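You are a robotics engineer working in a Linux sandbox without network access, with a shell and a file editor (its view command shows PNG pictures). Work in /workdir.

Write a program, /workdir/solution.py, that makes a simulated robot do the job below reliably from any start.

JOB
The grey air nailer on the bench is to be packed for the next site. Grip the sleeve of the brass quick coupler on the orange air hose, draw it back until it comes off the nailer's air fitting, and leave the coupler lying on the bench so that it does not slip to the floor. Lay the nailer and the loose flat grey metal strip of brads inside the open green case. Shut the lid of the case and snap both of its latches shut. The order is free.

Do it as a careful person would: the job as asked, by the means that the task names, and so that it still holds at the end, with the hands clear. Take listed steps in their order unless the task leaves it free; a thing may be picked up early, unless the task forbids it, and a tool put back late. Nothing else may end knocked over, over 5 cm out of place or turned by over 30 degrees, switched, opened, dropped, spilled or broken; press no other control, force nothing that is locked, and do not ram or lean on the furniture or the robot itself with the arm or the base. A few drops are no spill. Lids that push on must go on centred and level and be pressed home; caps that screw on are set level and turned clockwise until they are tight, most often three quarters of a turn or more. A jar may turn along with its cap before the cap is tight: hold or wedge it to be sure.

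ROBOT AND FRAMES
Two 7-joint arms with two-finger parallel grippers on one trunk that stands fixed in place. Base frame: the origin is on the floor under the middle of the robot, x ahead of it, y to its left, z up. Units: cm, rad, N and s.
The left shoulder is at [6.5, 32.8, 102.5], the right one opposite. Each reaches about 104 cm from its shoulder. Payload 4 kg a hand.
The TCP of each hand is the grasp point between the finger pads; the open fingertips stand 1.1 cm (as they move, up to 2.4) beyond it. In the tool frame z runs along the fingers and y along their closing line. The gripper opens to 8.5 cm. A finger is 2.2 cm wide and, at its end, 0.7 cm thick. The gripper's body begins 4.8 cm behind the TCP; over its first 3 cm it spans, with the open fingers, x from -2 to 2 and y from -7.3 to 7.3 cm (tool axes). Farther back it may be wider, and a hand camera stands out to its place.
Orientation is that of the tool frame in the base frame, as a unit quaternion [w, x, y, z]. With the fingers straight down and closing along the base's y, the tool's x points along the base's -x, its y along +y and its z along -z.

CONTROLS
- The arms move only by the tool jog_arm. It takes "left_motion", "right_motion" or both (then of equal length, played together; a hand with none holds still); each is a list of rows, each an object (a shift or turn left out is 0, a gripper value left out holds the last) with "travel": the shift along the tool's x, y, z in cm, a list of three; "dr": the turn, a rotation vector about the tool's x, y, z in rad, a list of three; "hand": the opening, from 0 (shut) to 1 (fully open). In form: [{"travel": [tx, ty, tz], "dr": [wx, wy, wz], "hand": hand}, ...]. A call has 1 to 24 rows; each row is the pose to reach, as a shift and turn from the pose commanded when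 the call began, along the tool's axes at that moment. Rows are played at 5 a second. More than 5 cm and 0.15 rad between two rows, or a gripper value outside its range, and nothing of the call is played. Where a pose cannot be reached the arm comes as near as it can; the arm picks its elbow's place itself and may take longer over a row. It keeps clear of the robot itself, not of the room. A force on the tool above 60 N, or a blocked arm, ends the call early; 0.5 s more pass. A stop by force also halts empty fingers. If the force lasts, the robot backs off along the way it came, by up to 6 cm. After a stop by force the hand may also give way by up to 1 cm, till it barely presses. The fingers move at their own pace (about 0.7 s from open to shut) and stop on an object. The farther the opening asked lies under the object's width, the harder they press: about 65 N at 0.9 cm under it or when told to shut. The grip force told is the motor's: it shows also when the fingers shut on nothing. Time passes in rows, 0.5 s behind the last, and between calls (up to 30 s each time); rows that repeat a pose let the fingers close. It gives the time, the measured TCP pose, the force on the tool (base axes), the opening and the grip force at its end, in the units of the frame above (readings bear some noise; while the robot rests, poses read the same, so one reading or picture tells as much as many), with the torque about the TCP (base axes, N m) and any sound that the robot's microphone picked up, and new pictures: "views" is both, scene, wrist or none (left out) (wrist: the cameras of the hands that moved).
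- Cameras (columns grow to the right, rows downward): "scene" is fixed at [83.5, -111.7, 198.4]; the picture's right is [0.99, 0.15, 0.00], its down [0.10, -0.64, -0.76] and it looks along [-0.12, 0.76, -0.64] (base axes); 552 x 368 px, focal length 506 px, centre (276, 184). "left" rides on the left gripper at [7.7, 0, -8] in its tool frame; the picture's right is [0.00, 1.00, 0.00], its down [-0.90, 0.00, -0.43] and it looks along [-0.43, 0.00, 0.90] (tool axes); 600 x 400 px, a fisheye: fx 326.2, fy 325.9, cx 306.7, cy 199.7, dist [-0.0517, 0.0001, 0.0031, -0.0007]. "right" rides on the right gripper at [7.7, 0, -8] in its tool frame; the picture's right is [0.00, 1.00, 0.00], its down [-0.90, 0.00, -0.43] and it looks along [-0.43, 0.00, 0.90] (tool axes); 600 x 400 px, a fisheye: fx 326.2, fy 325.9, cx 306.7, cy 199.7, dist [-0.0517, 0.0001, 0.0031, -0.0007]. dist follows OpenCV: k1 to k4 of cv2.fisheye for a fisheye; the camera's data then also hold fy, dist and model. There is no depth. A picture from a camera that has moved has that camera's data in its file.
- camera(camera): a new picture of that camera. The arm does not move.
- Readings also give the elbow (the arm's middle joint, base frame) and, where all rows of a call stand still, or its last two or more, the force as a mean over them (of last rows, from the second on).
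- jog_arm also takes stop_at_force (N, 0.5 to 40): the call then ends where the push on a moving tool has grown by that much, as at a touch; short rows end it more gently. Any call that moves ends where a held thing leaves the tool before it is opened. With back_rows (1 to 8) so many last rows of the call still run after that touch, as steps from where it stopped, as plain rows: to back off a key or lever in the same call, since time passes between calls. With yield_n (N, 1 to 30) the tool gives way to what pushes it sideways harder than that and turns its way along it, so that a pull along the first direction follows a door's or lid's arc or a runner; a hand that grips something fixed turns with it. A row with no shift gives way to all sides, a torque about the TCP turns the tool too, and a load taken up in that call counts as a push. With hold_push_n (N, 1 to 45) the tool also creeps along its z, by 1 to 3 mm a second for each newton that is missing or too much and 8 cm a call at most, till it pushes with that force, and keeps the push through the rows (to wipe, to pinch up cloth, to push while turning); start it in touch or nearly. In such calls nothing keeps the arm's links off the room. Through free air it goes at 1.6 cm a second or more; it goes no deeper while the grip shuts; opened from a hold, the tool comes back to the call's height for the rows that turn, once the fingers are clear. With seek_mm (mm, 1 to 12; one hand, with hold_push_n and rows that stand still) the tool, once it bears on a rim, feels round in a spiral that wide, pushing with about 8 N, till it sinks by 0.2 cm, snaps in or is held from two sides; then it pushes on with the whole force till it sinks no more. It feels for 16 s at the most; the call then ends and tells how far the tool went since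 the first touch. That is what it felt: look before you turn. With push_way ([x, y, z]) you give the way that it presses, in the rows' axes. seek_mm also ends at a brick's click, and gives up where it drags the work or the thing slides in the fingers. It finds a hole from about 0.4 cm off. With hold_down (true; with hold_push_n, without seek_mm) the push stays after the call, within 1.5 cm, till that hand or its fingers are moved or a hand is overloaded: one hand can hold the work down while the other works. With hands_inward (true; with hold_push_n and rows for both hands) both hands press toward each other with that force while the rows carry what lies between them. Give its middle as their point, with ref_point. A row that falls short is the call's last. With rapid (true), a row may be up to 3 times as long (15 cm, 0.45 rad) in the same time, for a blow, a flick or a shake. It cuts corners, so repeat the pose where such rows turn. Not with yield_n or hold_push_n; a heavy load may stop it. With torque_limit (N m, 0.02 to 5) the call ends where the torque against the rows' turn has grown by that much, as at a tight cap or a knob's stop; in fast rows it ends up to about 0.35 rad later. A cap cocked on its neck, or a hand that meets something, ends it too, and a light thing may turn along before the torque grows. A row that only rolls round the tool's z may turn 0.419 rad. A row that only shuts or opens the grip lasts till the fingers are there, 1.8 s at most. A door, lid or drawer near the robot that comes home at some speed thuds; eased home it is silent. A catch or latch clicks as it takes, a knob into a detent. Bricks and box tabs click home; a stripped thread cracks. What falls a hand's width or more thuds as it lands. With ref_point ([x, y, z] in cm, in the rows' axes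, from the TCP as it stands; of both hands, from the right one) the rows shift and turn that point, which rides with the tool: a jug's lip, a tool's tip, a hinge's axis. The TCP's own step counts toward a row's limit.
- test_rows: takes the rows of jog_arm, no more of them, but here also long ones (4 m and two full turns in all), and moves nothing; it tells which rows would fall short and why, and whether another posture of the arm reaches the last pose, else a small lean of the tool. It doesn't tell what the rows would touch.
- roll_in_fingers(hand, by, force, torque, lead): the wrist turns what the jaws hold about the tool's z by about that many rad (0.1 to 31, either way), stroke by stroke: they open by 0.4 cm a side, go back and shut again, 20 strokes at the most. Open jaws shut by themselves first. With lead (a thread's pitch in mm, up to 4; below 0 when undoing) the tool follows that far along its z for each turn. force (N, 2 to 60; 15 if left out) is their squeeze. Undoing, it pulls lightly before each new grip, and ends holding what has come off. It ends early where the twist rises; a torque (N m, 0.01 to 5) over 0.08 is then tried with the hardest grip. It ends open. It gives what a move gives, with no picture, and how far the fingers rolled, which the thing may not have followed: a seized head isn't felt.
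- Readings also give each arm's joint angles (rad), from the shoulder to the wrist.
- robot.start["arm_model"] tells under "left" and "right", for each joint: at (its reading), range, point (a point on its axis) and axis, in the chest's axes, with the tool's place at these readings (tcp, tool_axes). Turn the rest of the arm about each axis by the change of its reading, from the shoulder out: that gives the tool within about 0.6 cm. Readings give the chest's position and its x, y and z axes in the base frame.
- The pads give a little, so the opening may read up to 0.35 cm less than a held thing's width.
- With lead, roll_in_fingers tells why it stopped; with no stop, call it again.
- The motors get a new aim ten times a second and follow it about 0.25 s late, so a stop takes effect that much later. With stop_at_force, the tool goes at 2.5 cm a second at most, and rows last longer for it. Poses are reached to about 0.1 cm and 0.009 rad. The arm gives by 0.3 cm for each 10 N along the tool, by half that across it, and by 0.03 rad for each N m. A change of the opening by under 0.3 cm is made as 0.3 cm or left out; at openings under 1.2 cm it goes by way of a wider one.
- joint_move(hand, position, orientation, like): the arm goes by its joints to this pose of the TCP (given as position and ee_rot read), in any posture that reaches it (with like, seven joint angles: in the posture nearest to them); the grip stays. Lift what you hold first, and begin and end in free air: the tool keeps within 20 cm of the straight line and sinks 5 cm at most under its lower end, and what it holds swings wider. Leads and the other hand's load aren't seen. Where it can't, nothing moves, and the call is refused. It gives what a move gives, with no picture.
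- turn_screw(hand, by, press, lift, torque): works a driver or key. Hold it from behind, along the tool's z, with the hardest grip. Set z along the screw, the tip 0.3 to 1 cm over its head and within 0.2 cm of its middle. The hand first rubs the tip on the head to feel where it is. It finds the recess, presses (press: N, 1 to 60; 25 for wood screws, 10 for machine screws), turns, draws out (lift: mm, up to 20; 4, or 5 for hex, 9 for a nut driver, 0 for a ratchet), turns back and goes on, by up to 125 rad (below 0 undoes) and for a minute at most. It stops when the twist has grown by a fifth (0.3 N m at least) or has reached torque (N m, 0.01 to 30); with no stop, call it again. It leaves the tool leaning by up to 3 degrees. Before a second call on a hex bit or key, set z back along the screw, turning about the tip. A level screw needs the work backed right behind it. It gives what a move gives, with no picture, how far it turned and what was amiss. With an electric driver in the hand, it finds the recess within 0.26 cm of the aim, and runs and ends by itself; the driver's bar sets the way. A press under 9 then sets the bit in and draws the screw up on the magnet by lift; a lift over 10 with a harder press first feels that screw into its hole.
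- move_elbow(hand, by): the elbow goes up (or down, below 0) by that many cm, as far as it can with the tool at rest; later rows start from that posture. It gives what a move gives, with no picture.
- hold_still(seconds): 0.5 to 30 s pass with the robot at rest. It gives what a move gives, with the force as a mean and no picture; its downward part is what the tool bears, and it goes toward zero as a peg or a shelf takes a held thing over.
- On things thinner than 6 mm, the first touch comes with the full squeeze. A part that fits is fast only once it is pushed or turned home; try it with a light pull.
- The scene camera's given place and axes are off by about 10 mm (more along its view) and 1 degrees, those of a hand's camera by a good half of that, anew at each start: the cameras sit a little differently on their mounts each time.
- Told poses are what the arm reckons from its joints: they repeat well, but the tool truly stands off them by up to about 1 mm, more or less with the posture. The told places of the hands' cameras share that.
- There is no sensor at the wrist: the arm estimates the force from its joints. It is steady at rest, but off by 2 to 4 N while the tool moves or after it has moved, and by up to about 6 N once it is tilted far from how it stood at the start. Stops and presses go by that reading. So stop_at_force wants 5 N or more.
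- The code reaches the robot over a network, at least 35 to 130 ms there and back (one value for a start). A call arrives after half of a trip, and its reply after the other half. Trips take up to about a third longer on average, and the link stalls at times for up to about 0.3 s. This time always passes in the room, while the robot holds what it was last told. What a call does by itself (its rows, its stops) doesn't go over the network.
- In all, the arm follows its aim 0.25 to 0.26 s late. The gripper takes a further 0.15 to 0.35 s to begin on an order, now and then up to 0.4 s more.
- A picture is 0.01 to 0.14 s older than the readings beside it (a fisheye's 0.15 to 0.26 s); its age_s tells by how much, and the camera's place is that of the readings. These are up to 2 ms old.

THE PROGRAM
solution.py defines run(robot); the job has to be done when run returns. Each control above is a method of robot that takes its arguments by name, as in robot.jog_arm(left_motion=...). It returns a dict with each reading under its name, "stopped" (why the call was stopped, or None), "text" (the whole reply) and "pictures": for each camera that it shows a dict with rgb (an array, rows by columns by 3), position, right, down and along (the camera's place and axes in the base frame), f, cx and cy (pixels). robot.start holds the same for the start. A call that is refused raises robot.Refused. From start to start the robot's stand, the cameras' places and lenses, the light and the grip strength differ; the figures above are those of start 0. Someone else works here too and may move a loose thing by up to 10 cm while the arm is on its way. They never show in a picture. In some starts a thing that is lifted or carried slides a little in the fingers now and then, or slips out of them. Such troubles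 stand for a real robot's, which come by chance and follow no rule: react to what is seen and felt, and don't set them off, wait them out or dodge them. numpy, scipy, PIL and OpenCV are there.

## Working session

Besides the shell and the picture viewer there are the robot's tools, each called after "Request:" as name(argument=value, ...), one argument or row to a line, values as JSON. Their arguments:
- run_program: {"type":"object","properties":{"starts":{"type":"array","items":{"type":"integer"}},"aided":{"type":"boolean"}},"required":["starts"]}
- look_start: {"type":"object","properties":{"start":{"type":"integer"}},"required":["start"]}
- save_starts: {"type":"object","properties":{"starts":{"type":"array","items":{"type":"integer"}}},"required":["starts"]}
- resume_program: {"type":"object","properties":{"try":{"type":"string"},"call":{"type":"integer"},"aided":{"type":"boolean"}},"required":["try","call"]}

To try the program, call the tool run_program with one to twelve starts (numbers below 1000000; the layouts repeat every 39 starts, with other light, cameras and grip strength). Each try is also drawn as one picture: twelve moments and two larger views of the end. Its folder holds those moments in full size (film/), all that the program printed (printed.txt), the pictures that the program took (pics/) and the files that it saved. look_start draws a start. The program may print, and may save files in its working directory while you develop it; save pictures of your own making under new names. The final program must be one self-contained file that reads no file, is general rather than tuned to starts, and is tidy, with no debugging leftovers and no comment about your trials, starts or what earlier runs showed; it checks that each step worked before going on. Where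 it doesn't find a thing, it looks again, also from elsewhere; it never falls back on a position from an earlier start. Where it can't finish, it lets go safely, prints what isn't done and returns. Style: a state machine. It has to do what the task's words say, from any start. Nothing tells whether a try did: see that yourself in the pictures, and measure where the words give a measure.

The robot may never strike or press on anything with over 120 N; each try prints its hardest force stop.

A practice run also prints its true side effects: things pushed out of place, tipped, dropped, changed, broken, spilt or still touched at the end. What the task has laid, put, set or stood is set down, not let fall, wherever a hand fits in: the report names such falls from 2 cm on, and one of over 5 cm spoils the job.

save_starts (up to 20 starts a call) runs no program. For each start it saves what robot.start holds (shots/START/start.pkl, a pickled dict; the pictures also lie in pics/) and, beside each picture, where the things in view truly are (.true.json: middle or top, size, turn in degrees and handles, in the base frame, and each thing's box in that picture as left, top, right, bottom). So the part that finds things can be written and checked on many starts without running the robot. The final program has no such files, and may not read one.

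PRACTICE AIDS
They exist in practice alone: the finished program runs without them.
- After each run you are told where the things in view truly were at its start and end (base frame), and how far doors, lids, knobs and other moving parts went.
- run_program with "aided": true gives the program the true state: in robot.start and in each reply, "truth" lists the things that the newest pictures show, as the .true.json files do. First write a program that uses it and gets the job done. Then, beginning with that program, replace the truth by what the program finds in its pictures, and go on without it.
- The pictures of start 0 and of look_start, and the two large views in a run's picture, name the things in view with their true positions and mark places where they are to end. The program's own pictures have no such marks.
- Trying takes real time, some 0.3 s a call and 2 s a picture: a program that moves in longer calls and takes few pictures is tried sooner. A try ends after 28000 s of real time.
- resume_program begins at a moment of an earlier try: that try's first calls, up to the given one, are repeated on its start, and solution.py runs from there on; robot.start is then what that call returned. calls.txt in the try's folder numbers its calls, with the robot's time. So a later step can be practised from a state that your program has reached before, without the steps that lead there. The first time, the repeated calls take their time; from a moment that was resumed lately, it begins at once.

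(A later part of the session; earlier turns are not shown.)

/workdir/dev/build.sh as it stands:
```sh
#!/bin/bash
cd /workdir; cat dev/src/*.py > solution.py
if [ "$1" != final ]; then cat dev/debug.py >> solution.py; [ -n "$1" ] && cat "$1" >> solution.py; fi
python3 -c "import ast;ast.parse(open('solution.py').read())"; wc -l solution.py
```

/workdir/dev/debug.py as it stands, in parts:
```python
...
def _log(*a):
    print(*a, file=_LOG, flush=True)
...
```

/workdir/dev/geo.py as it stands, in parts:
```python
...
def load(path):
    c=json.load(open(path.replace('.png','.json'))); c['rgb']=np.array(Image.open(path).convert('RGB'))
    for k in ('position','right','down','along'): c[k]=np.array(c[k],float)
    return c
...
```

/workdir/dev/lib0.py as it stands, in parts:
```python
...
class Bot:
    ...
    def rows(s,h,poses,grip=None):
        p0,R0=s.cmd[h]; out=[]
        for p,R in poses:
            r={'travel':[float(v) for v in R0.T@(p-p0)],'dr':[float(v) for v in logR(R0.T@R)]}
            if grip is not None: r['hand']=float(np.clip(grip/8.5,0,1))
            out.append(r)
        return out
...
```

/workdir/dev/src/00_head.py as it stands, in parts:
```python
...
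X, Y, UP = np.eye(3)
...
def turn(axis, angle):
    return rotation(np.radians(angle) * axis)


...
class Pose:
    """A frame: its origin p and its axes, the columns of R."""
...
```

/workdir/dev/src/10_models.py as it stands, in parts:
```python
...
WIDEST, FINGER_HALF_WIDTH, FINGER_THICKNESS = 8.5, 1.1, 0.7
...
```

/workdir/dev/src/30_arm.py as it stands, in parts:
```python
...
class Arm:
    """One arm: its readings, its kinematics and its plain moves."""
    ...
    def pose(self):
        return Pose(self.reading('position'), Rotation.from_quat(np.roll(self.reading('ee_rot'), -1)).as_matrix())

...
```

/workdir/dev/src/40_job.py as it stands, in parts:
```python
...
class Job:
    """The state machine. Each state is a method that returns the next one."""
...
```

```bash
cd /workdir && cat dev/src/40_job.py
```

```text
# ---------------------------------------------------------------- the hand's poses at the things

def leaning(lean, camera_side=1):
    """Fingers down and closing along y; the wrist leans toward x by this angle."""
    return turn(Y, lean) @ axes(-UP, camera_side * X)


def heading(direction):
    """Level axes whose x points this way."""
    return axes(UP, direction)


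TAB_CAGE, LATCH_PINCH = 5.0, 6.0
CARRY_HEIGHT = CASE_RIM + 3

# In the nailer's frame: upright, where the handle is nearest to the centre of mass and still clear of the trigger.
ON_HANDLE = Pose((-2.4, 0, -0.1), leaning(0, -1))


def at_tab(angle, side):
    """In the case's frame: the fingers on both sides of the lid's tab, with the lid at this angle.

    They come along the edge of the upright lid, toward x times side, and from the front of the shut one.
    """
    skew, dip, y, z = (np.interp(angle, (0, 40, 80, LID_OPEN), values) for values in (
        (12, 40, 69, 75), (28, 5, -20, -32), (-26.6, -26.6, -27.5, -28.2), (0.9, 0.6, 1.1, 1.3)))
    R = turn(UP, -side * skew) @ turn(X, -dip) @ axes(Y, side * X)
    return (lid_frame(angle) @ Pose((0, y, z), R)).back(finger_reach(TAB_CAGE))


def under_latch(pivot, elevation, skew, radius=5.3):
    """In the case's frame: the upper edge of the shut fingertips on an arc about a latch's pivot."""
    edge = Pose(pivot + turn(X, -elevation) @ (-radius * Y), turn(UP, 90 - skew) @ leaning(-55))
    return edge.back(finger_reach(0)) + -FINGER_HALF_WIDTH * edge.x


def over_latch(pivot, lean, camera_side):
    """In the case's frame: one fingertip on the lid, the other one before the raised latch."""
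    tips = Pose((pivot[0], pivot[1] - 2.7 + LATCH_PINCH / 2, LID_TOP), leaning(lean, camera_side))
    return tips.back(finger_reach(LATCH_PINCH)) + FINGER_HALF_WIDTH * np.sign(tips.x[2].round(3)) * tips.x


# ---------------------------------------------------------------- the job

class Job:
    """The state machine. Each state is a method that returns the next one."""

    VISITS = 12

    def __init__(self, robot):
        self.link = Link(robot)
        self.left, self.right = Arm(self.link, 'left'), Arm(self.link, 'right')
        self.planner = Planner((self.left, self.right))
        self.mounts = {'scene': Pose(), 'left': Pose(), 'right': Pose()}
        self.nailer = self.strip = self.sleeve = self.edge = None
        self.berth = self.held = None
        self.to_do = ['strip', 'uncoupling', 'nailer', 'lid', *LATCH_PIVOTS, 'coupler on the bench']

    def run(self):
        retry = {self.uncouple: self.grip_nailer, self.stow_nailer: self.grip_nailer,
                 self.stow_strip: self.slide_strip, self.raise_latch: self.next_latch, self.snap_latch: self.next_latch}
        state, visits = self.survey, {}
        while state:
            visits[state] = visits.get(state, 0) + 1
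            if visits[state] > self.VISITS:
                break
            try:
                state = state()
            except Setback as setback:
                print(f'{state.__name__}: {setback}')
                self.let_go()
                state = retry.get(state, state)
        self.let_go()
        self.withdraw()
        print(f'not done: {", ".join(self.to_do)}' if self.to_do else 'the nailer is packed')

    def done(self, part):
        if part in self.to_do:
            self.to_do.remove(part)

    # ---- where things are

    @property
    def case(self):
        return self.planner.case

    @property
    def bench(self):
        return self.case.p[2]

    def in_case(self, shape, pose):
        corners = self.case.local(pose.at(shape.corners))
        return (np.all(np.abs(corners - CASE_MIDDLE)[:, :2] < (CASE_SIDES[1], -CASE_MIDDLE[1]))
                and corners[:, 2].max() < CASE_RIM - 0.5)

    def view(self, camera):
        self.link.call('hold_still', seconds=0.5)
        picture = self.link.call('camera', camera=camera)['pictures'][camera]
        if camera != 'scene':
            arm = getattr(self, camera)
            return View(picture, self.mounts[camera], arm.pose, arm.opening)
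        view = View(picture, self.mounts[camera])
        for body in self.left.bodies() + self.right.bodies():
            view.cover(body, 2)
        return view

    def look(self, spot, distance, rolls=(0, 45, -45, 90, -90), lean=0, arm=None):
        """Points a hand at a spot, the right one if no arm is given, and gives its camera's view."""
        arm = arm or self.right
        away = heading(spot - arm.shoulder)
        options = []
        for more, roll in itertools.product((0, 12, 24, 36), rolls):
            pose = Pose(spot, away @ leaning(-lean - more) @ turn(UP, roll)).back(distance)
            options.append((more / 6, [pose], None))
        self.planner.begin(arm, options)
        if arm.opening < WIDEST - 0.5:
            arm.grip(WIDEST)
        return self.view(arm.name)

    @staticmethod
    def track(views, shape, guess, need, spread=ON_BENCH):
        """The thing's pose at or near the guess, or None."""
        pose, score = best_fit(views, shape, [guess], spread)
        if score < need + 0.15:
            pose, score = max((pose, score), seek(views, shape, guess.p, 14, spread), key=lambda found: found[1])
        return pose if score >= need else None

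    def search(self, shape, height, last, need):
        """Looks for a thing where it was last, then where the scene camera sees it, then around the case."""
        spots = [self.case.at((x, y, height)) for x in (-35, 0, -58, 35) for y in (-18, 2) if x or y < 0]
        spots = [None] + spots if last is None else [last.p, None] + spots
        for spot in spots:
            if spot is None:
                spot = seek([self.view('scene')], shape, np.array([50, -15, self.bench + height]), 50)[0].p
            try:
                view = self.look(spot, 20)
            except Setback:
                continue
            if self.nailer and shape is not NAILER:
                view.without(NAILER, self.nailer)
            spot = np.array([*spot[:2], self.bench + height])
            pose, score = seek([view], shape, spot, 24)
            if score >= need:
                return pose
        raise Setback('it is nowhere to be seen')

    def find_case(self, *views):
        """Follows the case in these views and the scene camera's."""
        views, shape = [*views, self.view('scene')], OPEN_CASE if self.planner.lid_open else SHUT_CASE
        case, score = best_fit(views, shape, [self.case], ON_BENCH)
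        if score < 0.6:
            headings = np.degrees(np.arctan2(self.case.x[1], self.case.x[0])) + np.arange(-24, 25, 8)
            found, better = seek(views, shape, self.case.p, 14, headings=headings)
            case, score = (found, better) if better > score + 0.1 else (case, score)
        check(score > 0.45, 'the case does not look as it should')
        self.planner.case = case

    # ---- resting and letting go

    def park(self, arm):
        aside = np.array([18, 10 * np.sign(arm.shoulder[1]), 22])
        rest = Pose(arm.shoulder + aside, heading(aside) @ leaning(-25))
        if norm(arm.pose.p - rest.p) > 3:
            self.planner.begin(arm, [(0, [rest @ Pose(R=turn(UP, roll))], None) for roll in (0, 60, -60)])

    def let_go(self):
        """Sets down what the hands hold, and draws them back from the things."""
        for arm in (self.left, self.right) if self.case else ():
            try:
                if arm.load:
                    arm.load = None
                    if arm.opening > 1 and arm.reading('gripper_force') > 4:
                        arm.shift((self.bench - arm.pose.p[2]) * UP, touch=7)
                        arm.grip(min(arm.opening + 2, WIDEST))
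                for back, up in ((4, 0), (0, 4), (0, 4), (4, 4)):
                    if self.planner.clearance(arm, [arm.joints], self.planner.lid_open)[0, 12:].min() < 3:
                        arm.move(arm.reaching(arm.pose + up * UP, back), touch=25)
            except Setback as setback:
                print(f'letting go: {setback}')

    def withdraw(self):
        for arm in (self.left, self.right):
            try:
                if self.case:
                    self.park(arm)
            except Setback as setback:
                print(f'withdrawing: {setback}')

    # ---- states

    def survey(self):
        """Finds the case, the nailer and the bench's height, and how the cameras sit on their mounts."""
        self.mounts = dict.fromkeys(self.mounts, Pose())
        scene = self.view('scene')
        ahead = (self.left.shoulder + self.right.shoulder) / 2 + (45, 0, -12)
        case, score = seek([scene], OPEN_CASE, ahead, 80, AT_ANY_HEIGHT)
        if score < 0.45:
            self.right.shift(np.array([-4, -6, 3]))
            raise Setback('the case is not in sight')
        self.planner.case = case
        nailer, score = seek([scene], NAILER, case.at(CASE_MIDDLE) + NAILER_AXIS_HEIGHT * UP, 60)
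        self.park(self.left)
        if score < 0.55:
            nailer = self.search(NAILER, NAILER_AXIS_HEIGHT, None, 0.5)
        inside, beside = case.at(CASE_MIDDLE + 5 * UP), nailer.at(NAILER_MIDDLE)
        views = [self.look(inside, 28, (-50,), 25), self.look(inside, 24, (60,), 35),
                 self.look((inside + beside) / 2, 26, (0,), 25),
                 self.look(beside, 17, (-70,)), self.look(beside, 17, (70,))]
        case = seek(views, OPEN_CASE, case.p, 6, AT_ANY_HEIGHT)[0]
        nailer = seek(views[2:], NAILER, nailer.p + (case.p - self.case.p), 13, AT_ANY_HEIGHT)[0]
        things = [OPEN_CASE, NAILER]
        case, nailer = fit(views, things, [case, nailer], AT_ANY_HEIGHT, (3, 3, 2, 2, 2) + (1,) * 5, calibrate=True)
        check(agreement(views, OPEN_CASE, case) > 0.55 and agreement(views[2:], NAILER, nailer) > 0.55,
              'the views do not agree')
        fit([scene], things, [case, nailer], np.zeros(6), (3, 3, 3, 2, 2, 1, 1, 1), calibrate=True)
        self.mounts.update(right=views[0].mount, scene=scene.mount)
        self.planner.case, self.nailer = case, nailer
        views = [view.without(NAILER, nailer) for view in views[2:]]
        strip, score = seek(views, STRIP, nailer.p - NAILER_AXIS_HEIGHT * UP, 32)
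        self.strip = strip if score > 0.6 else None
        return self.find_edge

    def for_strip(self, view):
        """The view without the nailer and the floor beside the strip, which are grey too."""
        if self.edge:
            along = self.edge.local(self.strip.p)[1]
            view.cover(self.edge.at(box((-9, -0.3), (along - 7, along + 7), (0, 0))), 1)
        return view.without(NAILER, self.nailer)

    def locate_strip(self):
        strip = self.strip and self.track([self.for_strip(self.look(self.strip.p, 14))], STRIP, self.strip, 0.55)
        self.strip = strip or self.search(STRIP, 0, self.strip or self.right.pose, 0.75)

    def find_edge(self):
        """Feels for the bench's edge at two places between the strip and the robot."""
        right = self.right
        self.locate_strip()
        frame = Pose(self.strip.p, heading(self.strip.p))
        toward_case = np.sign(frame.local(self.case.at(CASE_MIDDLE))[1])

        def tip(out, aside, height):
            return (frame @ Pose((-out, aside * toward_case, height), leaning(0))).back(finger_reach(0))
        self.planner.begin(right, [(0, [tip(11, 0, 10), tip(17, 0, -1), tip(5, 8, -1)], None)])
        right.grip(0)
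        touches = []
        for aside in (0, 8):
            for out in (11, 16, 21, 26):
                right.move(tip(out, aside, 3))
                if not right.move(tip(out, aside, -1), touch=7):
                    break
                right.move(tip(out, aside, 3))
            else:
                raise Setback('the bench has no edge here')
            check(right.move(tip(-2, aside, -1), touch=7), 'the edge was not felt')
            touches.append(right.pose.p)
            right.shift(-2 * frame.x)
            right.shift(4 * UP)
        right.shift(7 * UP)
        inward = level(np.cross(touches[1] - touches[0], UP) * toward_case)
        check(inward @ frame.x > 0.7, 'the two touches give no likely edge')
        gap = FINGER_HALF_WIDTH * (inward @ frame.x) + FINGER_THICKNESS * abs(inward @ frame.y)
        middle = np.mean(touches, axis=0) + gap * inward
        self.edge = Pose([*middle[:2], self.bench], heading(inward))
        return self.slide_strip

    def strip_by_edge(self):
        """The strip's pose with its x toward the bench's inside, its depth behind the edge and its skew."""
        strip = self.strip @ Pose(R=turn(UP, 180 * (self.strip.x @ self.edge.x < 0)))
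        return strip, self.edge.local(strip.p)[0], abs(np.degrees(np.arcsin(strip.x @ self.edge.y)))

    def room(self, points):
        """How far these points are from the nailer and the case, at the least."""
        return min(NAILER.distance(self.nailer.local(points)).min(), OPEN_CASE.distance(self.case.local(points)).min())

    def slide_strip(self):
        """Slides the flat strip under two fingertips: first square to the edge, then a third over it."""
        right = self.right
        self.locate_strip()
        if self.in_case(STRIP, self.strip):
            self.done('strip')
            return self.grip_nailer
        strip, depth, skew = self.strip_by_edge()
        if skew < 10 and 0.7 < depth < 2.6:
            return self.stow_strip
        along = self.edge.local(strip.p)[1]
        places = [self.edge @ Pose((5.5, along + aside, 0)) for aside in sorted(range(-25, 26), key=abs)]
        if skew < 25 and depth < 8:
            way, presses = [places[0] + -3.8 * self.edge.x], [(3.0, 1.6)]
        else:
            place = max(places, key=lambda place: min(self.room(place.p + 3 * UP), 8))
            # The strip follows a turn of the fingers only while it slides, so it goes round in small circles.
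            way = [pose + 1.2 * turn(UP, 40 * k) @ X
                   for k, pose in enumerate(Pose(place.p, strip.R).steps_to(place, twist=0.08))]
            way, presses = [Pose(place.p, strip.R), *way, place], [(5.5, 0), (4.0, 1.8), (4.0, -1.8)]
        options = []
        for (opening, seat), roll in itertools.product(presses, (90, -90)):
            press = Pose((seat, 0, 0.2), turn(UP, roll) @ leaning(0)).back(finger_reach(opening))
            fingers = (strip @ press).at(finger_points(opening))
            tips = self.edge.local(strip.at([(seat + opening * side, 0, 0) for side in (-0.5, 0.5)]))
            penalty = abs(seat) + 10 * max(1 - self.room(fingers), 0) + 10 * max(1 - tips[:, 0].min(), 0)
            path = [right.reaching(strip @ press, 10)] + [pose @ press for pose in [strip] + way]
            options.append((penalty, path, (opening, press)))
        opening, press = self.planner.begin(right, options)
        right.move((strip @ press).back(5), opening=opening)
        strip, score = best_fit([self.for_strip(self.view('right'))], STRIP, [strip], ON_BENCH)
        check(score > 0.5, 'the strip has moved')
        start = strip @ press
        right.move(start.back(1.5), touch=10)
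        check(right.lower(start), 'the fingertips did not come down on the strip')
        right.shift(-0.45 * UP)
        sunk = (right.pose.p[2] - start.p[2]) * UP
        check(not right.move(*(pose @ press + sunk for pose in way), stride=1, twist=0.09, touch=20), 'the strip sticks')
        self.strip = way[-1]
        right.shift(2 * UP, stride=1)
        right.shift(8 * UP)
        return self.slide_strip

    def stow_strip(self):
        """Takes the strip by its overhanging end and lays it on the floor of the case."""
        right = self.right
        self.find_case()
        strip, depth, skew = self.strip_by_edge()
        outside = FINGER_HALF_WIDTH + 0.5 + 3.5 * np.sin(np.radians(skew))
        grip = Pose((-depth - outside, 0, 1.5), leaning(0))
        near = np.sign(self.case.local(right.shoulder)[0])
        options = []
        for penalty, x in ((0, -9 * near), (5, 5.5 * near), (10, 9.5 * near)):
            berth = Pose((x, -15.5, CASE_FLOOR + 0.9), turn(UP, 90))
            way = [strip, strip + 1.5 * UP, strip + 2 * UP + 2 * self.edge.x, strip + CARRY_HEIGHT * UP + 4 * self.edge.x,
                   self.case @ berth + (CARRY_HEIGHT - berth.p[2]) * UP, self.case @ berth]
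            path = [right.reaching(pose @ grip) for pose in [strip + 10 * UP] + way[:-1]] + [way[-1] @ grip]
            options.append((penalty, path, (berth, path)))
        berth, (_, start, *lift, over, _) = self.planner.begin(right, options)
        right.move(start.back(5), opening=5.2)
        seen, score = best_fit([self.for_strip(self.view('right'))], STRIP, [strip], ON_BENCH)
        check(score > 0.4 and norm(seen.p - strip.p) < 0.8, 'the strip has moved')
        check(not right.move(start, touch=8), 'the fingers met something beside the strip')
        right.take('strip', STRIP_WIDTH, 0.32)
        right.move(*lift, stride=1.5)
        self.strip = None
        right.move(over, stride=3)
        self.find_case(self.view('right'))
        goal = self.case @ berth @ grip
        right.move(right.reaching(goal + 9 * UP), right.reaching(goal + 3 * UP), stride=2)
        check(right.lower(goal), 'the strip did not come down on the floor of the case')
        right.grip(STRIP_WIDTH + 1)
        right.move(right.reaching(right.pose + 12 * UP))
        self.strip = self.track([self.view('right')], STRIP, self.case @ berth + -0.9 * UP, 0.45)
        check(self.strip and self.in_case(STRIP, self.strip), 'the strip does not lie in the case')
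        self.done('strip')
        return self.grip_nailer

    def nailer_way(self, nailer, berth, grip):
        """The hand's poses that turn the nailer low beside the case, raise it, and take it over its berth."""
        def posed(middle, R):
            return Pose(middle - R @ NAILER_MIDDLE, R)
        start, goal = self.case.inverse() @ nailer, berth.at(NAILER_MIDDLE)
        middle, low, high = start.at(NAILER_MIDDLE), NAILER_AXIS_HEIGHT + 2.5, NAILER_AXIS_HEIGHT + CARRY_HEIGHT
        if abs(middle[0]) < 28:
            pivot = np.array([middle[0], goal[1] - 4, high])
            way = [start + max(high - middle[2], 1) * UP]
        else:
            pivot = np.array([35 * np.sign(middle[0]), -10, low])
            way = [start + max(low - middle[2], 0) * UP]
        way += [posed(pivot, pose.R) for pose in [start] + Pose(R=start.R).steps_to(Pose(R=berth.R))]
        way.append(posed(np.array([np.clip(pivot[0], -32, 32), goal[1], high]), berth.R))
        way.append(posed(np.array([*goal[:2], high]), berth.R))
        return [self.right.reaching(self.case @ pose @ grip) for pose in way]

    def grip_nailer(self):
        """Takes the nailer by its handle, in a posture from which the arm also reaches a berth in the case."""
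        right = self.right
        if self.nailer is None:
            self.nailer = self.search(NAILER, NAILER_AXIS_HEIGHT, right.pose, 0.55)
        if self.in_case(NAILER, self.nailer) and 'uncoupling' not in self.to_do:
            self.done('nailer')
            return self.shut_lid
        near = np.sign(self.case.local(right.shoulder)[0])
        options = []
        for angle in (0, 90, 180, 270):
            R = turn(UP, angle)
            play = np.array([CASE_SIDES[1] - 3, -CASE_MIDDLE[1] - 2.2, 0]) - np.abs(R @ NAILER_HALF_SIZE)
            middle = CASE_MIDDLE + (near * play[0], -play[1], CASE_FLOOR + NAILER_AXIS_HEIGHT)
            berth = Pose(middle - R @ NAILER_MIDDLE, R)
            strip = (self.case @ berth).local(self.strip.at(STRIP.solids[0].beads))
            grip, way = self.nailer @ ON_HANDLE, self.nailer_way(self.nailer, berth, ON_HANDLE)
            path = [right.reaching(grip, 13), grip, *way, self.case @ berth @ ON_HANDLE]
            options.append((6 * (NAILER.distance(strip).min() < 0.3), path, berth))
        self.berth = self.planner.begin(right, options)
        right.grip(6.2)
        expected, self.nailer = self.nailer, self.track([self.view('right')], NAILER, self.nailer, 0.5)
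        check(self.nailer, 'the nailer is gone')
        if norm(self.nailer.p - expected.p) > 3 or norm(self.nailer.twist_to(expected)) > 0.2:
            return self.grip_nailer
        expected, self.nailer = self.nailer, None
        right.move(right.reaching(expected @ ON_HANDLE, 7), right.reaching(expected @ ON_HANDLE, 4.5), touch=10)
        check(not right.move(expected @ ON_HANDLE, touch=10), 'the fingers met something beside the handle')
        nailer, score = best_fit([self.view('right')], NAILER, [expected], ON_BENCH)
        check(score > 0.3 and norm(nailer.p - expected.p) < 1, 'the nailer has moved')
        right.take('handle', HANDLE_WIDTH)
        self.held = right.pose.inverse() @ expected
        return self.uncouple if 'uncoupling' in self.to_do else self.stow_nailer

    def uncouple(self):
        """While the right hand holds the nailer down, the left one draws the sleeve back and lays it on the bench."""
        left, right, hold = self.left, self.right, self.right.pose
        sleeve = hold @ self.held @ SLEEVE_ON_NAILER
        grips = [sleeve @ Pose((0.3, 0, 0), leaning(lean)).back(0.9) for lean in (25, 15)]
        grip = self.planner.begin(left, [(k, [pose.back(12), pose, pose + 7 * sleeve.x], pose)
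                                         for k, pose in enumerate(grips)])
        if self.sleeve and self.view('left').area('brass', sleeve + -sleeve.x, 2) < 2:
            self.done('uncoupling')
            self.park(left)
            return self.stow_nailer
        left.move(grip.back(5), opening=5)
        check(not left.move(grip, touch=10), 'the fingers met something beside the sleeve')
        left.take('sleeve', SLEEVE_WIDTH)
        right.bear_down(32)
        self.sleeve, slack = sleeve + 4 * sleeve.x + -1.5 * UP, left.force @ sleeve.x
        for pull in (2.5, 1, 1, 1, 1):
            left.shift(pull * sleeve.x, stride=0.5)
            free = self.link.heard('pop') or abs(left.force @ sleeve.x - slack) < 5
            if free:
                break
        right.bear_down(2)
        right.move(hold)
        left.move(grip + 4 * free * sleeve.x)
        check(free, 'the coupler does not come off')
        left.lower(left.pose + -1.2 * UP)
        left.grip(4.5)
        left.move(left.pose.back(12))
        view = self.view('left')
        check(view.area('brass', sleeve + -sleeve.x, 2) < 2, 'the coupler is still on the nailer')
        self.done('uncoupling')
        check(view.area('brass', self.sleeve, 7) > 4, 'the coupler does not lie where it was put')
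        self.park(left)
        return self.stow_nailer

    def follow_load(self, view):
        """Makes sure that the nailer still sits square in the hand, and notes where it is if it has slid."""
        scene, hand = self.view('scene'), self.right.pose
        self.right.check_load()
        expected = hand @ self.held
        rough = fit([scene], [NAILER], [expected], BETWEEN_FINGERS)
        nailer, score = best_fit([scene, view], NAILER, rough, BETWEEN_FINGERS)
        check(score > 0.25 and nailer.z @ hand.z < -0.98, 'the nailer hangs askew in the fingers')
        if norm(nailer.at(NAILER.corners) - expected.at(NAILER.corners), axis=1).max() > 1.5:
            self.held = hand.inverse() @ nailer

    def stow_nailer(self):
        """Carries the nailer round the lid and sets it down in the case."""
        right = self.right
        self.find_case()
        lift, *turning, raised, _ = self.nailer_way(right.pose @ self.held, self.berth, self.held.inverse())
        right.move(lift, stride=1.5)
        right.move(*turning, raised, stride=3)
        view = self.view('right')
        self.follow_load(view)
        self.find_case(view)
        goal = self.case @ self.berth @ self.held.inverse()
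        over = goal + CARRY_HEIGHT * UP
        right.move(right.reaching(over + (right.pose.p - over.p) @ self.case.x * self.case.x), right.reaching(over),
                   stride=3)
        if right.move(right.reaching(goal + 4 * UP), touch=8) or not right.lower(goal, 1.6):
            return self.stow_nailer
        right.grip(5)
        right.move(right.reaching(right.pose + 6 * UP), right.reaching(right.pose, 14))
        self.nailer = self.track([self.view('right')], NAILER, self.case @ self.berth, 0.45)
        check(self.nailer and self.in_case(NAILER, self.nailer), 'the nailer does not lie in the case')
        self.done('nailer')
        return self.shut_lid

    def shut_lid(self):
        """Leads the lid down with its tab between the open fingers, so that it cannot fall."""
        right = self.right
        above = self.look(self.case.at(CASE_MIDDLE + 5 * UP), 26, (0, 45, -45), 25)
        views = [above, self.view('scene')]
        scores = [best_fit(views, shape, [self.case], ON_BENCH)[1] for shape in (OPEN_CASE, SHUT_CASE)]
        self.planner.lid_open = scores[0] > scores[1]
        self.find_case(above)
        if not self.planner.lid_open:
            self.done('lid')
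            self.link.sounds.clear()
            return self.next_latch
        side = -np.sign(self.case.local(right.shoulder)[0])
        arc = [at_tab(angle, side) for angle in (*range(int(LID_OPEN), 9, -5), 6, 0)]
        way = [arc[0].back(9) + 4.5 * UP, arc[0].back(4) + 2 * UP, *arc]
        self.planner.begin(right, [(0, [self.case @ pose for pose in way], way)], moves_lid=True)
        self.find_case(above, self.view('right'))
        _, entry, *arc = (self.case @ pose for pose in way)
        right.move(entry, opening=TAB_CAGE)
        check(not right.move(arc[0], touch=7), 'the fingers met the lid')
        right.move(*arc[1:7], stride=1.3)
        right.move(*arc[7:-1], stride=2.5)
        right.move(arc[-1], stride=0.15)
        right.move(arc[-1].back(9))
        right.shift(8 * UP)
        self.planner.lid_open = agreement([self.view('scene')], OPEN_CASE, self.case) > 0.7
        return self.shut_lid

    def next_latch(self):
        """Ticks off a latch that has clicked, and turns to the one that is still open."""
        if self.link.heard('click'):
            self.done(self.to_do[0])
            self.link.sounds.clear()
        return self.raise_latch if self.to_do[0] in LATCH_PIVOTS else self.check_coupler

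    def raise_latch(self):
        """Swings the latch up against its keeper with the shut fingers."""
        right, pivot = self.right, LATCH_PIVOTS[self.to_do[0]]
        side = -np.sign(self.case.local(right.shoulder)[0])

        def sweep(skew):
            arc = [under_latch(pivot, elevation, skew) for elevation in range(-10, 71, 10)]
            before = under_latch(pivot, -10, skew, 10)
            return [self.case @ pose for pose in (before + 12 * UP, before, *arc, arc[-1].back(8))]
        skew = self.planner.begin(right, [(skew / 10, sweep(side * skew), side * skew) for skew in (0, 15, 30)])
        self.find_case(self.view('right'))
        hover, before, *arc, away = sweep(skew)
        right.grip(0)
        right.move(hover, before)
        right.move(*arc, touch=12)
        right.move(away, away + 7 * UP)
        return self.next_latch if self.link.heard('click') else self.snap_latch

    def snap_latch(self):
        """Pins the case down with one finger, and squeezes the raised latch home with the other."""
        right, latch = self.right, self.to_do[0]
        side = np.sign(self.case.local(right.shoulder)[0])
        pinches = [(lean / 4, over_latch(LATCH_PIVOTS[latch], side * lean, camera_side))
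                   for lean in (0, 15, 28, 36, 44) for camera_side in (1, -1)]
        pinch = self.planner.begin(right, [(penalty, [self.case @ pose.back(8) + 4 * UP, self.case @ pose], pose)
                                           for penalty, pose in pinches])
        right.grip(LATCH_PINCH)
        self.find_case(self.view('right'))
        pinch = self.case @ pinch
        right.move(pinch + 3.5 * UP)
        rest = right.force
        check(right.lower(pinch), 'the finger did not come down on the lid')
        for opening, press in zip(np.arange(LATCH_PINCH - 0.4, 1.8, -0.4), range(14, 60, 3)):
            for _ in range(3):
                missing = min(press, 40) - (right.force - rest) @ UP
                if missing > 3 and not self.link.heard('click'):
                    right.shift(-min(missing / 18, 0.7) * UP)
            if self.link.heard('click'):
                break
            # The hand follows the closing fingers, so that the one on the lid keeps its place.
            push = (rest - right.force) @ self.case.y
            right.shift(0.2 * (push < 4) * self.case.y, opening=opening)
        right.shift(3 * UP, stride=1, opening=right.opening + 0.5)
        right.move(pinch.back(8) + 4 * UP)
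        check(self.link.heard('click'), f'the {latch} did not click')
        return self.next_latch

    def check_coupler(self):
        """Looks whether the coupler has stayed on the bench."""
        self.park(self.right)
        for distance in (16, 30):
            if self.look(self.sleeve.p, distance, arm=self.left).area('brass', self.sleeve, 0.7 * distance) > 4:
                self.done('coupler on the bench')
                break


def run(robot):
    Job(robot).run()
```

```bash
cd /workdir && cat dev/debug.py; ls runs | tail -30; ls runs/034_start3939
```

```text
# ======== development only ========
import time as _time
np.set_printoptions(precision=2, suppress=True, linewidth=200)
_LOG = open('trace.txt', 'w')
_N = [0]
_T = {}
_JOB = []
def _log(*a):
    print(*a, file=_LOG, flush=True)
def _yaw(p): return np.degrees(np.arctan2(p.x[1], p.x[0]))
def _ps(p): return 'None' if p is None else f'{p.p} yaw {_yaw(p):.1f} tilt {np.degrees(np.arccos(np.clip(p.z[2],-1,1))):.1f}'
_call = Link.call
def _logged(self, control, **kw):
    try: r = _call(self, control, **kw)
    except Setback as e:
        _log('   REFUSED', control, e); raise
    _N[0] += 1
    hs = [h for h in ('left', 'right') if h + '_motion' in kw or kw.get('hand') == h]
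    for h in hs:
        _log(f"  [{_N[0]}] {control[:3]} {len(kw.get(h+'_motion',[]))} t={r.get('clock')} {h[0]} p={r.get(h+'_position')} F={r.get(h+'_force')} w={r.get(h+'_width')} g={r.get(h+'_gripper_force')} q={np.round(r.get(h+'_joint angles'),2).tolist()} {'STOP '+r['stopped'][:110] if r['stopped'] else ''}")
    if control == 'camera': _log(f'  [{_N[0]}] picture', kw['camera'])
    extra = [l for l in r['text'].split('\n') if l and not l.startswith(('stopped in', 'taken', 'left_', 'right_', 'clock', 'chest', 'left joints allow', 'right joints allow'))]
    if extra and control != 'camera' and (control != 'hold_still' or 'heard' in r['text']): _log('      >>', [e[:200] for e in extra])
    for t in r.get('truth', []) or []:
        key = t['name']
        if any(k in key for k in ('nailer', 'strip', 'case', 'coupler')) and 'latch' not in key:
            val = (t['centre'], t.get('yaw'), t.get('tilt'), t.get('now'))
            if key in ('brad nailer', 'brad strip', 'sanding case', 'air hose coupler') and _T.get(key, {}).get('val') != val: _log('      truth', key, *val[:3])
            _T[key] = dict(t, val=val)
    return r
Link.call = _logged
def _true(shape):
    if shape in (OPEN_CASE, SHUT_CASE) and 'sanding case' in _T:
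        t = _T['sanding case']; R = turn(UP, t['yaw']); return Pose(np.array([*t['centre'][:2], 90]) + 15.88 * R[:, 1], R)
    if shape is NAILER and 'brad nailer' in _T:
        t = _T['brad nailer']; R = turn(UP, t['yaw'] - 90); return Pose(np.array(t['centre']) - 4 * R[:, 1] + 2.9 * R[:, 0], R)
    if shape is STRIP and 'brad strip' in _T:
        t = _T['brad strip']; return Pose(np.array(t['centre']) - .1 * UP, turn(UP, t['yaw']))
def _name(shape): return next(k for k in ('OPEN_CASE', 'SHUT_CASE', 'NAILER', 'STRIP') if globals()[k] is shape)
def _err(shape, pose):
    t = _true(shape); m = 180 if shape is STRIP else 360
    return '' if t is None else f'err {pose.p - t.p} {(_yaw(pose) - _yaw(t) + m / 2) % m - m / 2:.1f}'
_best = best_fit
def best_fit(views, shape, guesses, spread):
    pose, score = _best(views, shape, guesses, spread)
    _log(f'    fit {_name(shape)} n={len(guesses)} score {score:.2f} {_ps(pose)} {_err(shape, pose)}')
    return pose, score
_area = View.area
def _area2(self, *a):
    r = _area(self, *a); _log(f'    area {a[0]} {a[2]} -> {r:.1f}'); return r
View.area = _area2
_rate = Planner.rate
_begin = Planner.begin
def _begin2(self, arm, options, **kw):
    t = _time.time(); costs = []
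    def rate(s, a, path, lid):
        c = _rate(s, a, path, lid); costs.append(round(float(c[0]), 1)); return c
    Planner.rate = rate
    try: return _begin(self, arm, options, **kw)
    finally: _log('    plan', arm.name, costs)
Planner.begin = _begin2
def _wrap(name):
    f = getattr(Job, name)
    def g(self):
        _log(f'== {name} after call {_N[0]} clock {self.link.readings["clock"]} cpu {_time.process_time():.0f}')
        try: r = f(self)
        except Setback as e:
            _log('!! SETBACK', name, e); raise
        if name == 'survey':
            for k in ('right', 'scene'): _log('    mount', k, self.mounts[k].p, np.degrees(Rotation.from_matrix(self.mounts[k].R).as_rotvec()))
            _log('    case', _ps(self.case), _err(OPEN_CASE, self.case), 'nailer', _ps(self.nailer), _err(NAILER, self.nailer))
        if name == 'find_edge': _log('    edge', _ps(self.edge))
        return r
    g.__name__ = name
    setattr(Job, name, g)
for _n in [k for k in vars(Job) if k in ('survey', 'grip_nailer', 'uncouple', 'stow_nailer', 'find_edge', 'slide_strip', 'stow_strip', 'shut_lid', 'raise_latch', 'snap_latch', 'next_latch', 'let_go', 'withdraw', 'inspect', 'check_coupler')]: _wrap(_n)
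import pickle as _pickle
def _resume(robot, state, to_do, **kw):
    """aided only: picks the job up from a resumed moment"""
    J = Job(robot)
    J.link.call('hold_still', seconds=0.5); J.link.call('camera', camera='scene')
    J.planner.case = _true(OPEN_CASE) + -0.2 * UP
    J.nailer = _true(NAILER) and _true(NAILER) + -0.2 * UP
    J.strip = _true(STRIP) and _true(STRIP) + -0.2 * UP
    for k, m in kw.pop('mounts', {}).items(): J.mounts[k] = Pose(m[:3], rotation(np.radians(m[3:])))
    J.planner.lid_open = kw.pop('lid_open', True)
    J.to_do = to_do
    for k, v in kw.items(): setattr(J, k, v)
    J.survey = getattr(J, state)
    J.run()
026_start12
026_start13
026_start14
026_start15
026_start16
026_start17
026_start18
026_start19
026_start20
026_start21
026_start22
027_start12
028_start12
029_start12
030_start12
031_start12
032_start12
033_start14
034_start118291
034_start146879
034_start175467
034_start204055
034_start232643
034_start261231
034_start289819
034_start318408
034_start32527
034_start3939
034_start61115
034_start89703
calls.txt
film
film.png
pics
printed.txt
solution.py
trace.txt
```

View /workdir/runs/034_start3939/film.png

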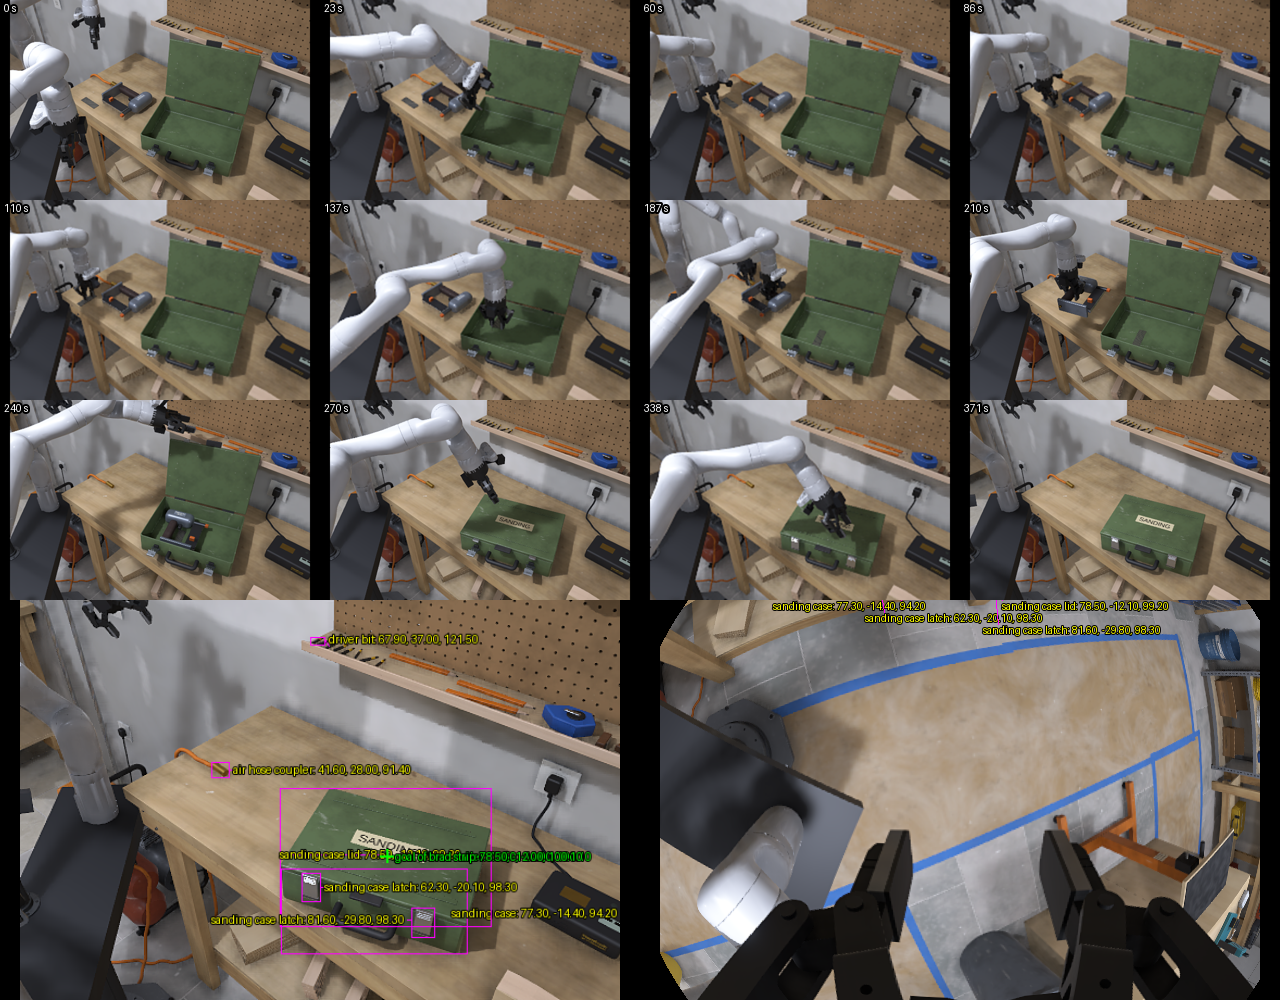

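```bash
cd /workdir && cat runs/034_start3939/printed.txt; grep -h "heard" runs/034_*/trace.txt | sed 's/.*heard/heard/' | cut -c1-100 | sed 's/[0-9.]\+/N/g' | sort | uniq -c; grep -h "^== withdraw" runs/034_*/trace.txt
```

```text
the nailer is packed
     24 heard: click']
     12 heard: pop']
== withdraw after call 226 clock 385.0 cpu 12
== withdraw after call 228 clock 371.0 cpu 12
== withdraw after call 229 clock 375.1 cpu 12
== withdraw after call 228 clock 396.9 cpu 12
== withdraw after call 228 clock 390.2 cpu 12
== withdraw after call 229 clock 395.0 cpu 12
== withdraw after call 226 clock 386.2 cpu 12
== withdraw after call 229 clock 363.7 cpu 12
== withdraw after call 225 clock 391.8 cpu 12
== withdraw after call 227 clock 364.9 cpu 12
== withdraw after call 228 clock 379.1 cpu 12
== withdraw after call 230 clock 381.3 cpu 12
```

```bash
cd /workdir && cat > dev/mkfaults.py <<'EOF'
import pickle, sys, numpy as np
keys = {}
for n in range(40):
    s = pickle.load(open(f'/workdir/shots/{n}/start.pkl','rb'))
    keys[tuple(np.round(s['pictures']['scene']['position'],1).tolist())] = n
assert len(keys) == 40
plan = eval(sys.argv[1])
open('/workdir/dev/faults.py','w').write(f"\n_KEYS = {keys!r}\n_PLAN = {plan!r}\n" + open('/workdir/dev/faults_body.py').read())
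EOF
cat > dev/faults_body.py <<'EOF'
_F = {}
def _off(pose, d):
    return Pose(pose.p + (d[0], d[1], 0), turn(UP, d[2]) @ pose.R)
def _before(name):
    f = getattr(Job, name)
    def g(self):
        _STATE[0] = name
        for what in ('strip', 'nailer', 'case', 'held'):
            d = _F.pop(f'{what}@{name}', None)
            if d is not None:
                _log('** FAULT', what, name, d)
                if what == 'case': self.planner.case = _off(self.case, d)
                elif what == 'held': self.held = self.held @ Pose((d[0], 0, d[1]), turn(Y, d[2]))
                else: setattr(self, what, _off(getattr(self, what), d))
        return f(self)
    g.__name__ = name
    setattr(Job, name, g)
_STATE = [None]
for _n in ('find_edge', 'slide_strip', 'stow_strip', 'grip_nailer', 'uncouple', 'stow_nailer', 'shut_lid', 'raise_latch', 'snap_latch'): _before(_n)
_jog = Arm.jog
_MOVES = {}
def _jog2(self, rows, **o):
    key = self.load and f'drop {self.load[0]}'
    if key in _F and 'travel' in rows[0] and (self.load[0] != 'handle' or _STATE[0] == 'stow_nailer'):
        k = _MOVES[key] = _MOVES.get(key, 0) + 1
        at, share = _F[key]
        if k == at:
            del _F[key]
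            n = max(1, int(len(rows) * share))
            _log('** FAULT', key, at, n, 'of', len(rows))
            w = self.load[1]
            _jog(self, rows[:n], **o)
            _jog(self, [{'hand': (w + 1.5) / WIDEST}] * 5)
            _jog(self, [{'hand': (w - 0.32) / WIDEST if key == 'drop strip' else 0}] * 3)
            return f'stopped in row {n}: what was held left the tool'
    return _jog(self, rows, **o)
Arm.jog = _jog2
def run(robot):
    n = _KEYS[tuple(np.round(robot.start['pictures']['scene']['position'], 1).tolist())]
    _F.update(_PLAN[n]); print(n, _F)
    Job(robot).run()
EOF
python3 dev/mkfaults.py "{
0:{'strip@slide_strip':(7,-7,30),'nailer@grip_nailer':(-6,7,20),'case@shut_lid':(-6,6,10),'held@stow_nailer':(1.5,0,0)},
1:{'strip@stow_strip':(3,8,0),'nailer@grip_nailer':(7,-7,-25),'case@raise_latch':(6,6,-10)},
2:{'strip@find_edge':(7,7,-40),'nailer@grip_nailer':(0,10,0),'case@stow_nailer':(0,9,8)},
3:{'drop strip':(1,0.5),'drop handle':(2,0.2)},
4:{'drop strip':(2,0.15),'drop handle':(2,0.6)},
5:{'drop strip':(2,0.6),'drop handle':(3,1.0)},
}" && dev/build.sh dev/faults.py
```

```text
1320 solution.py
```

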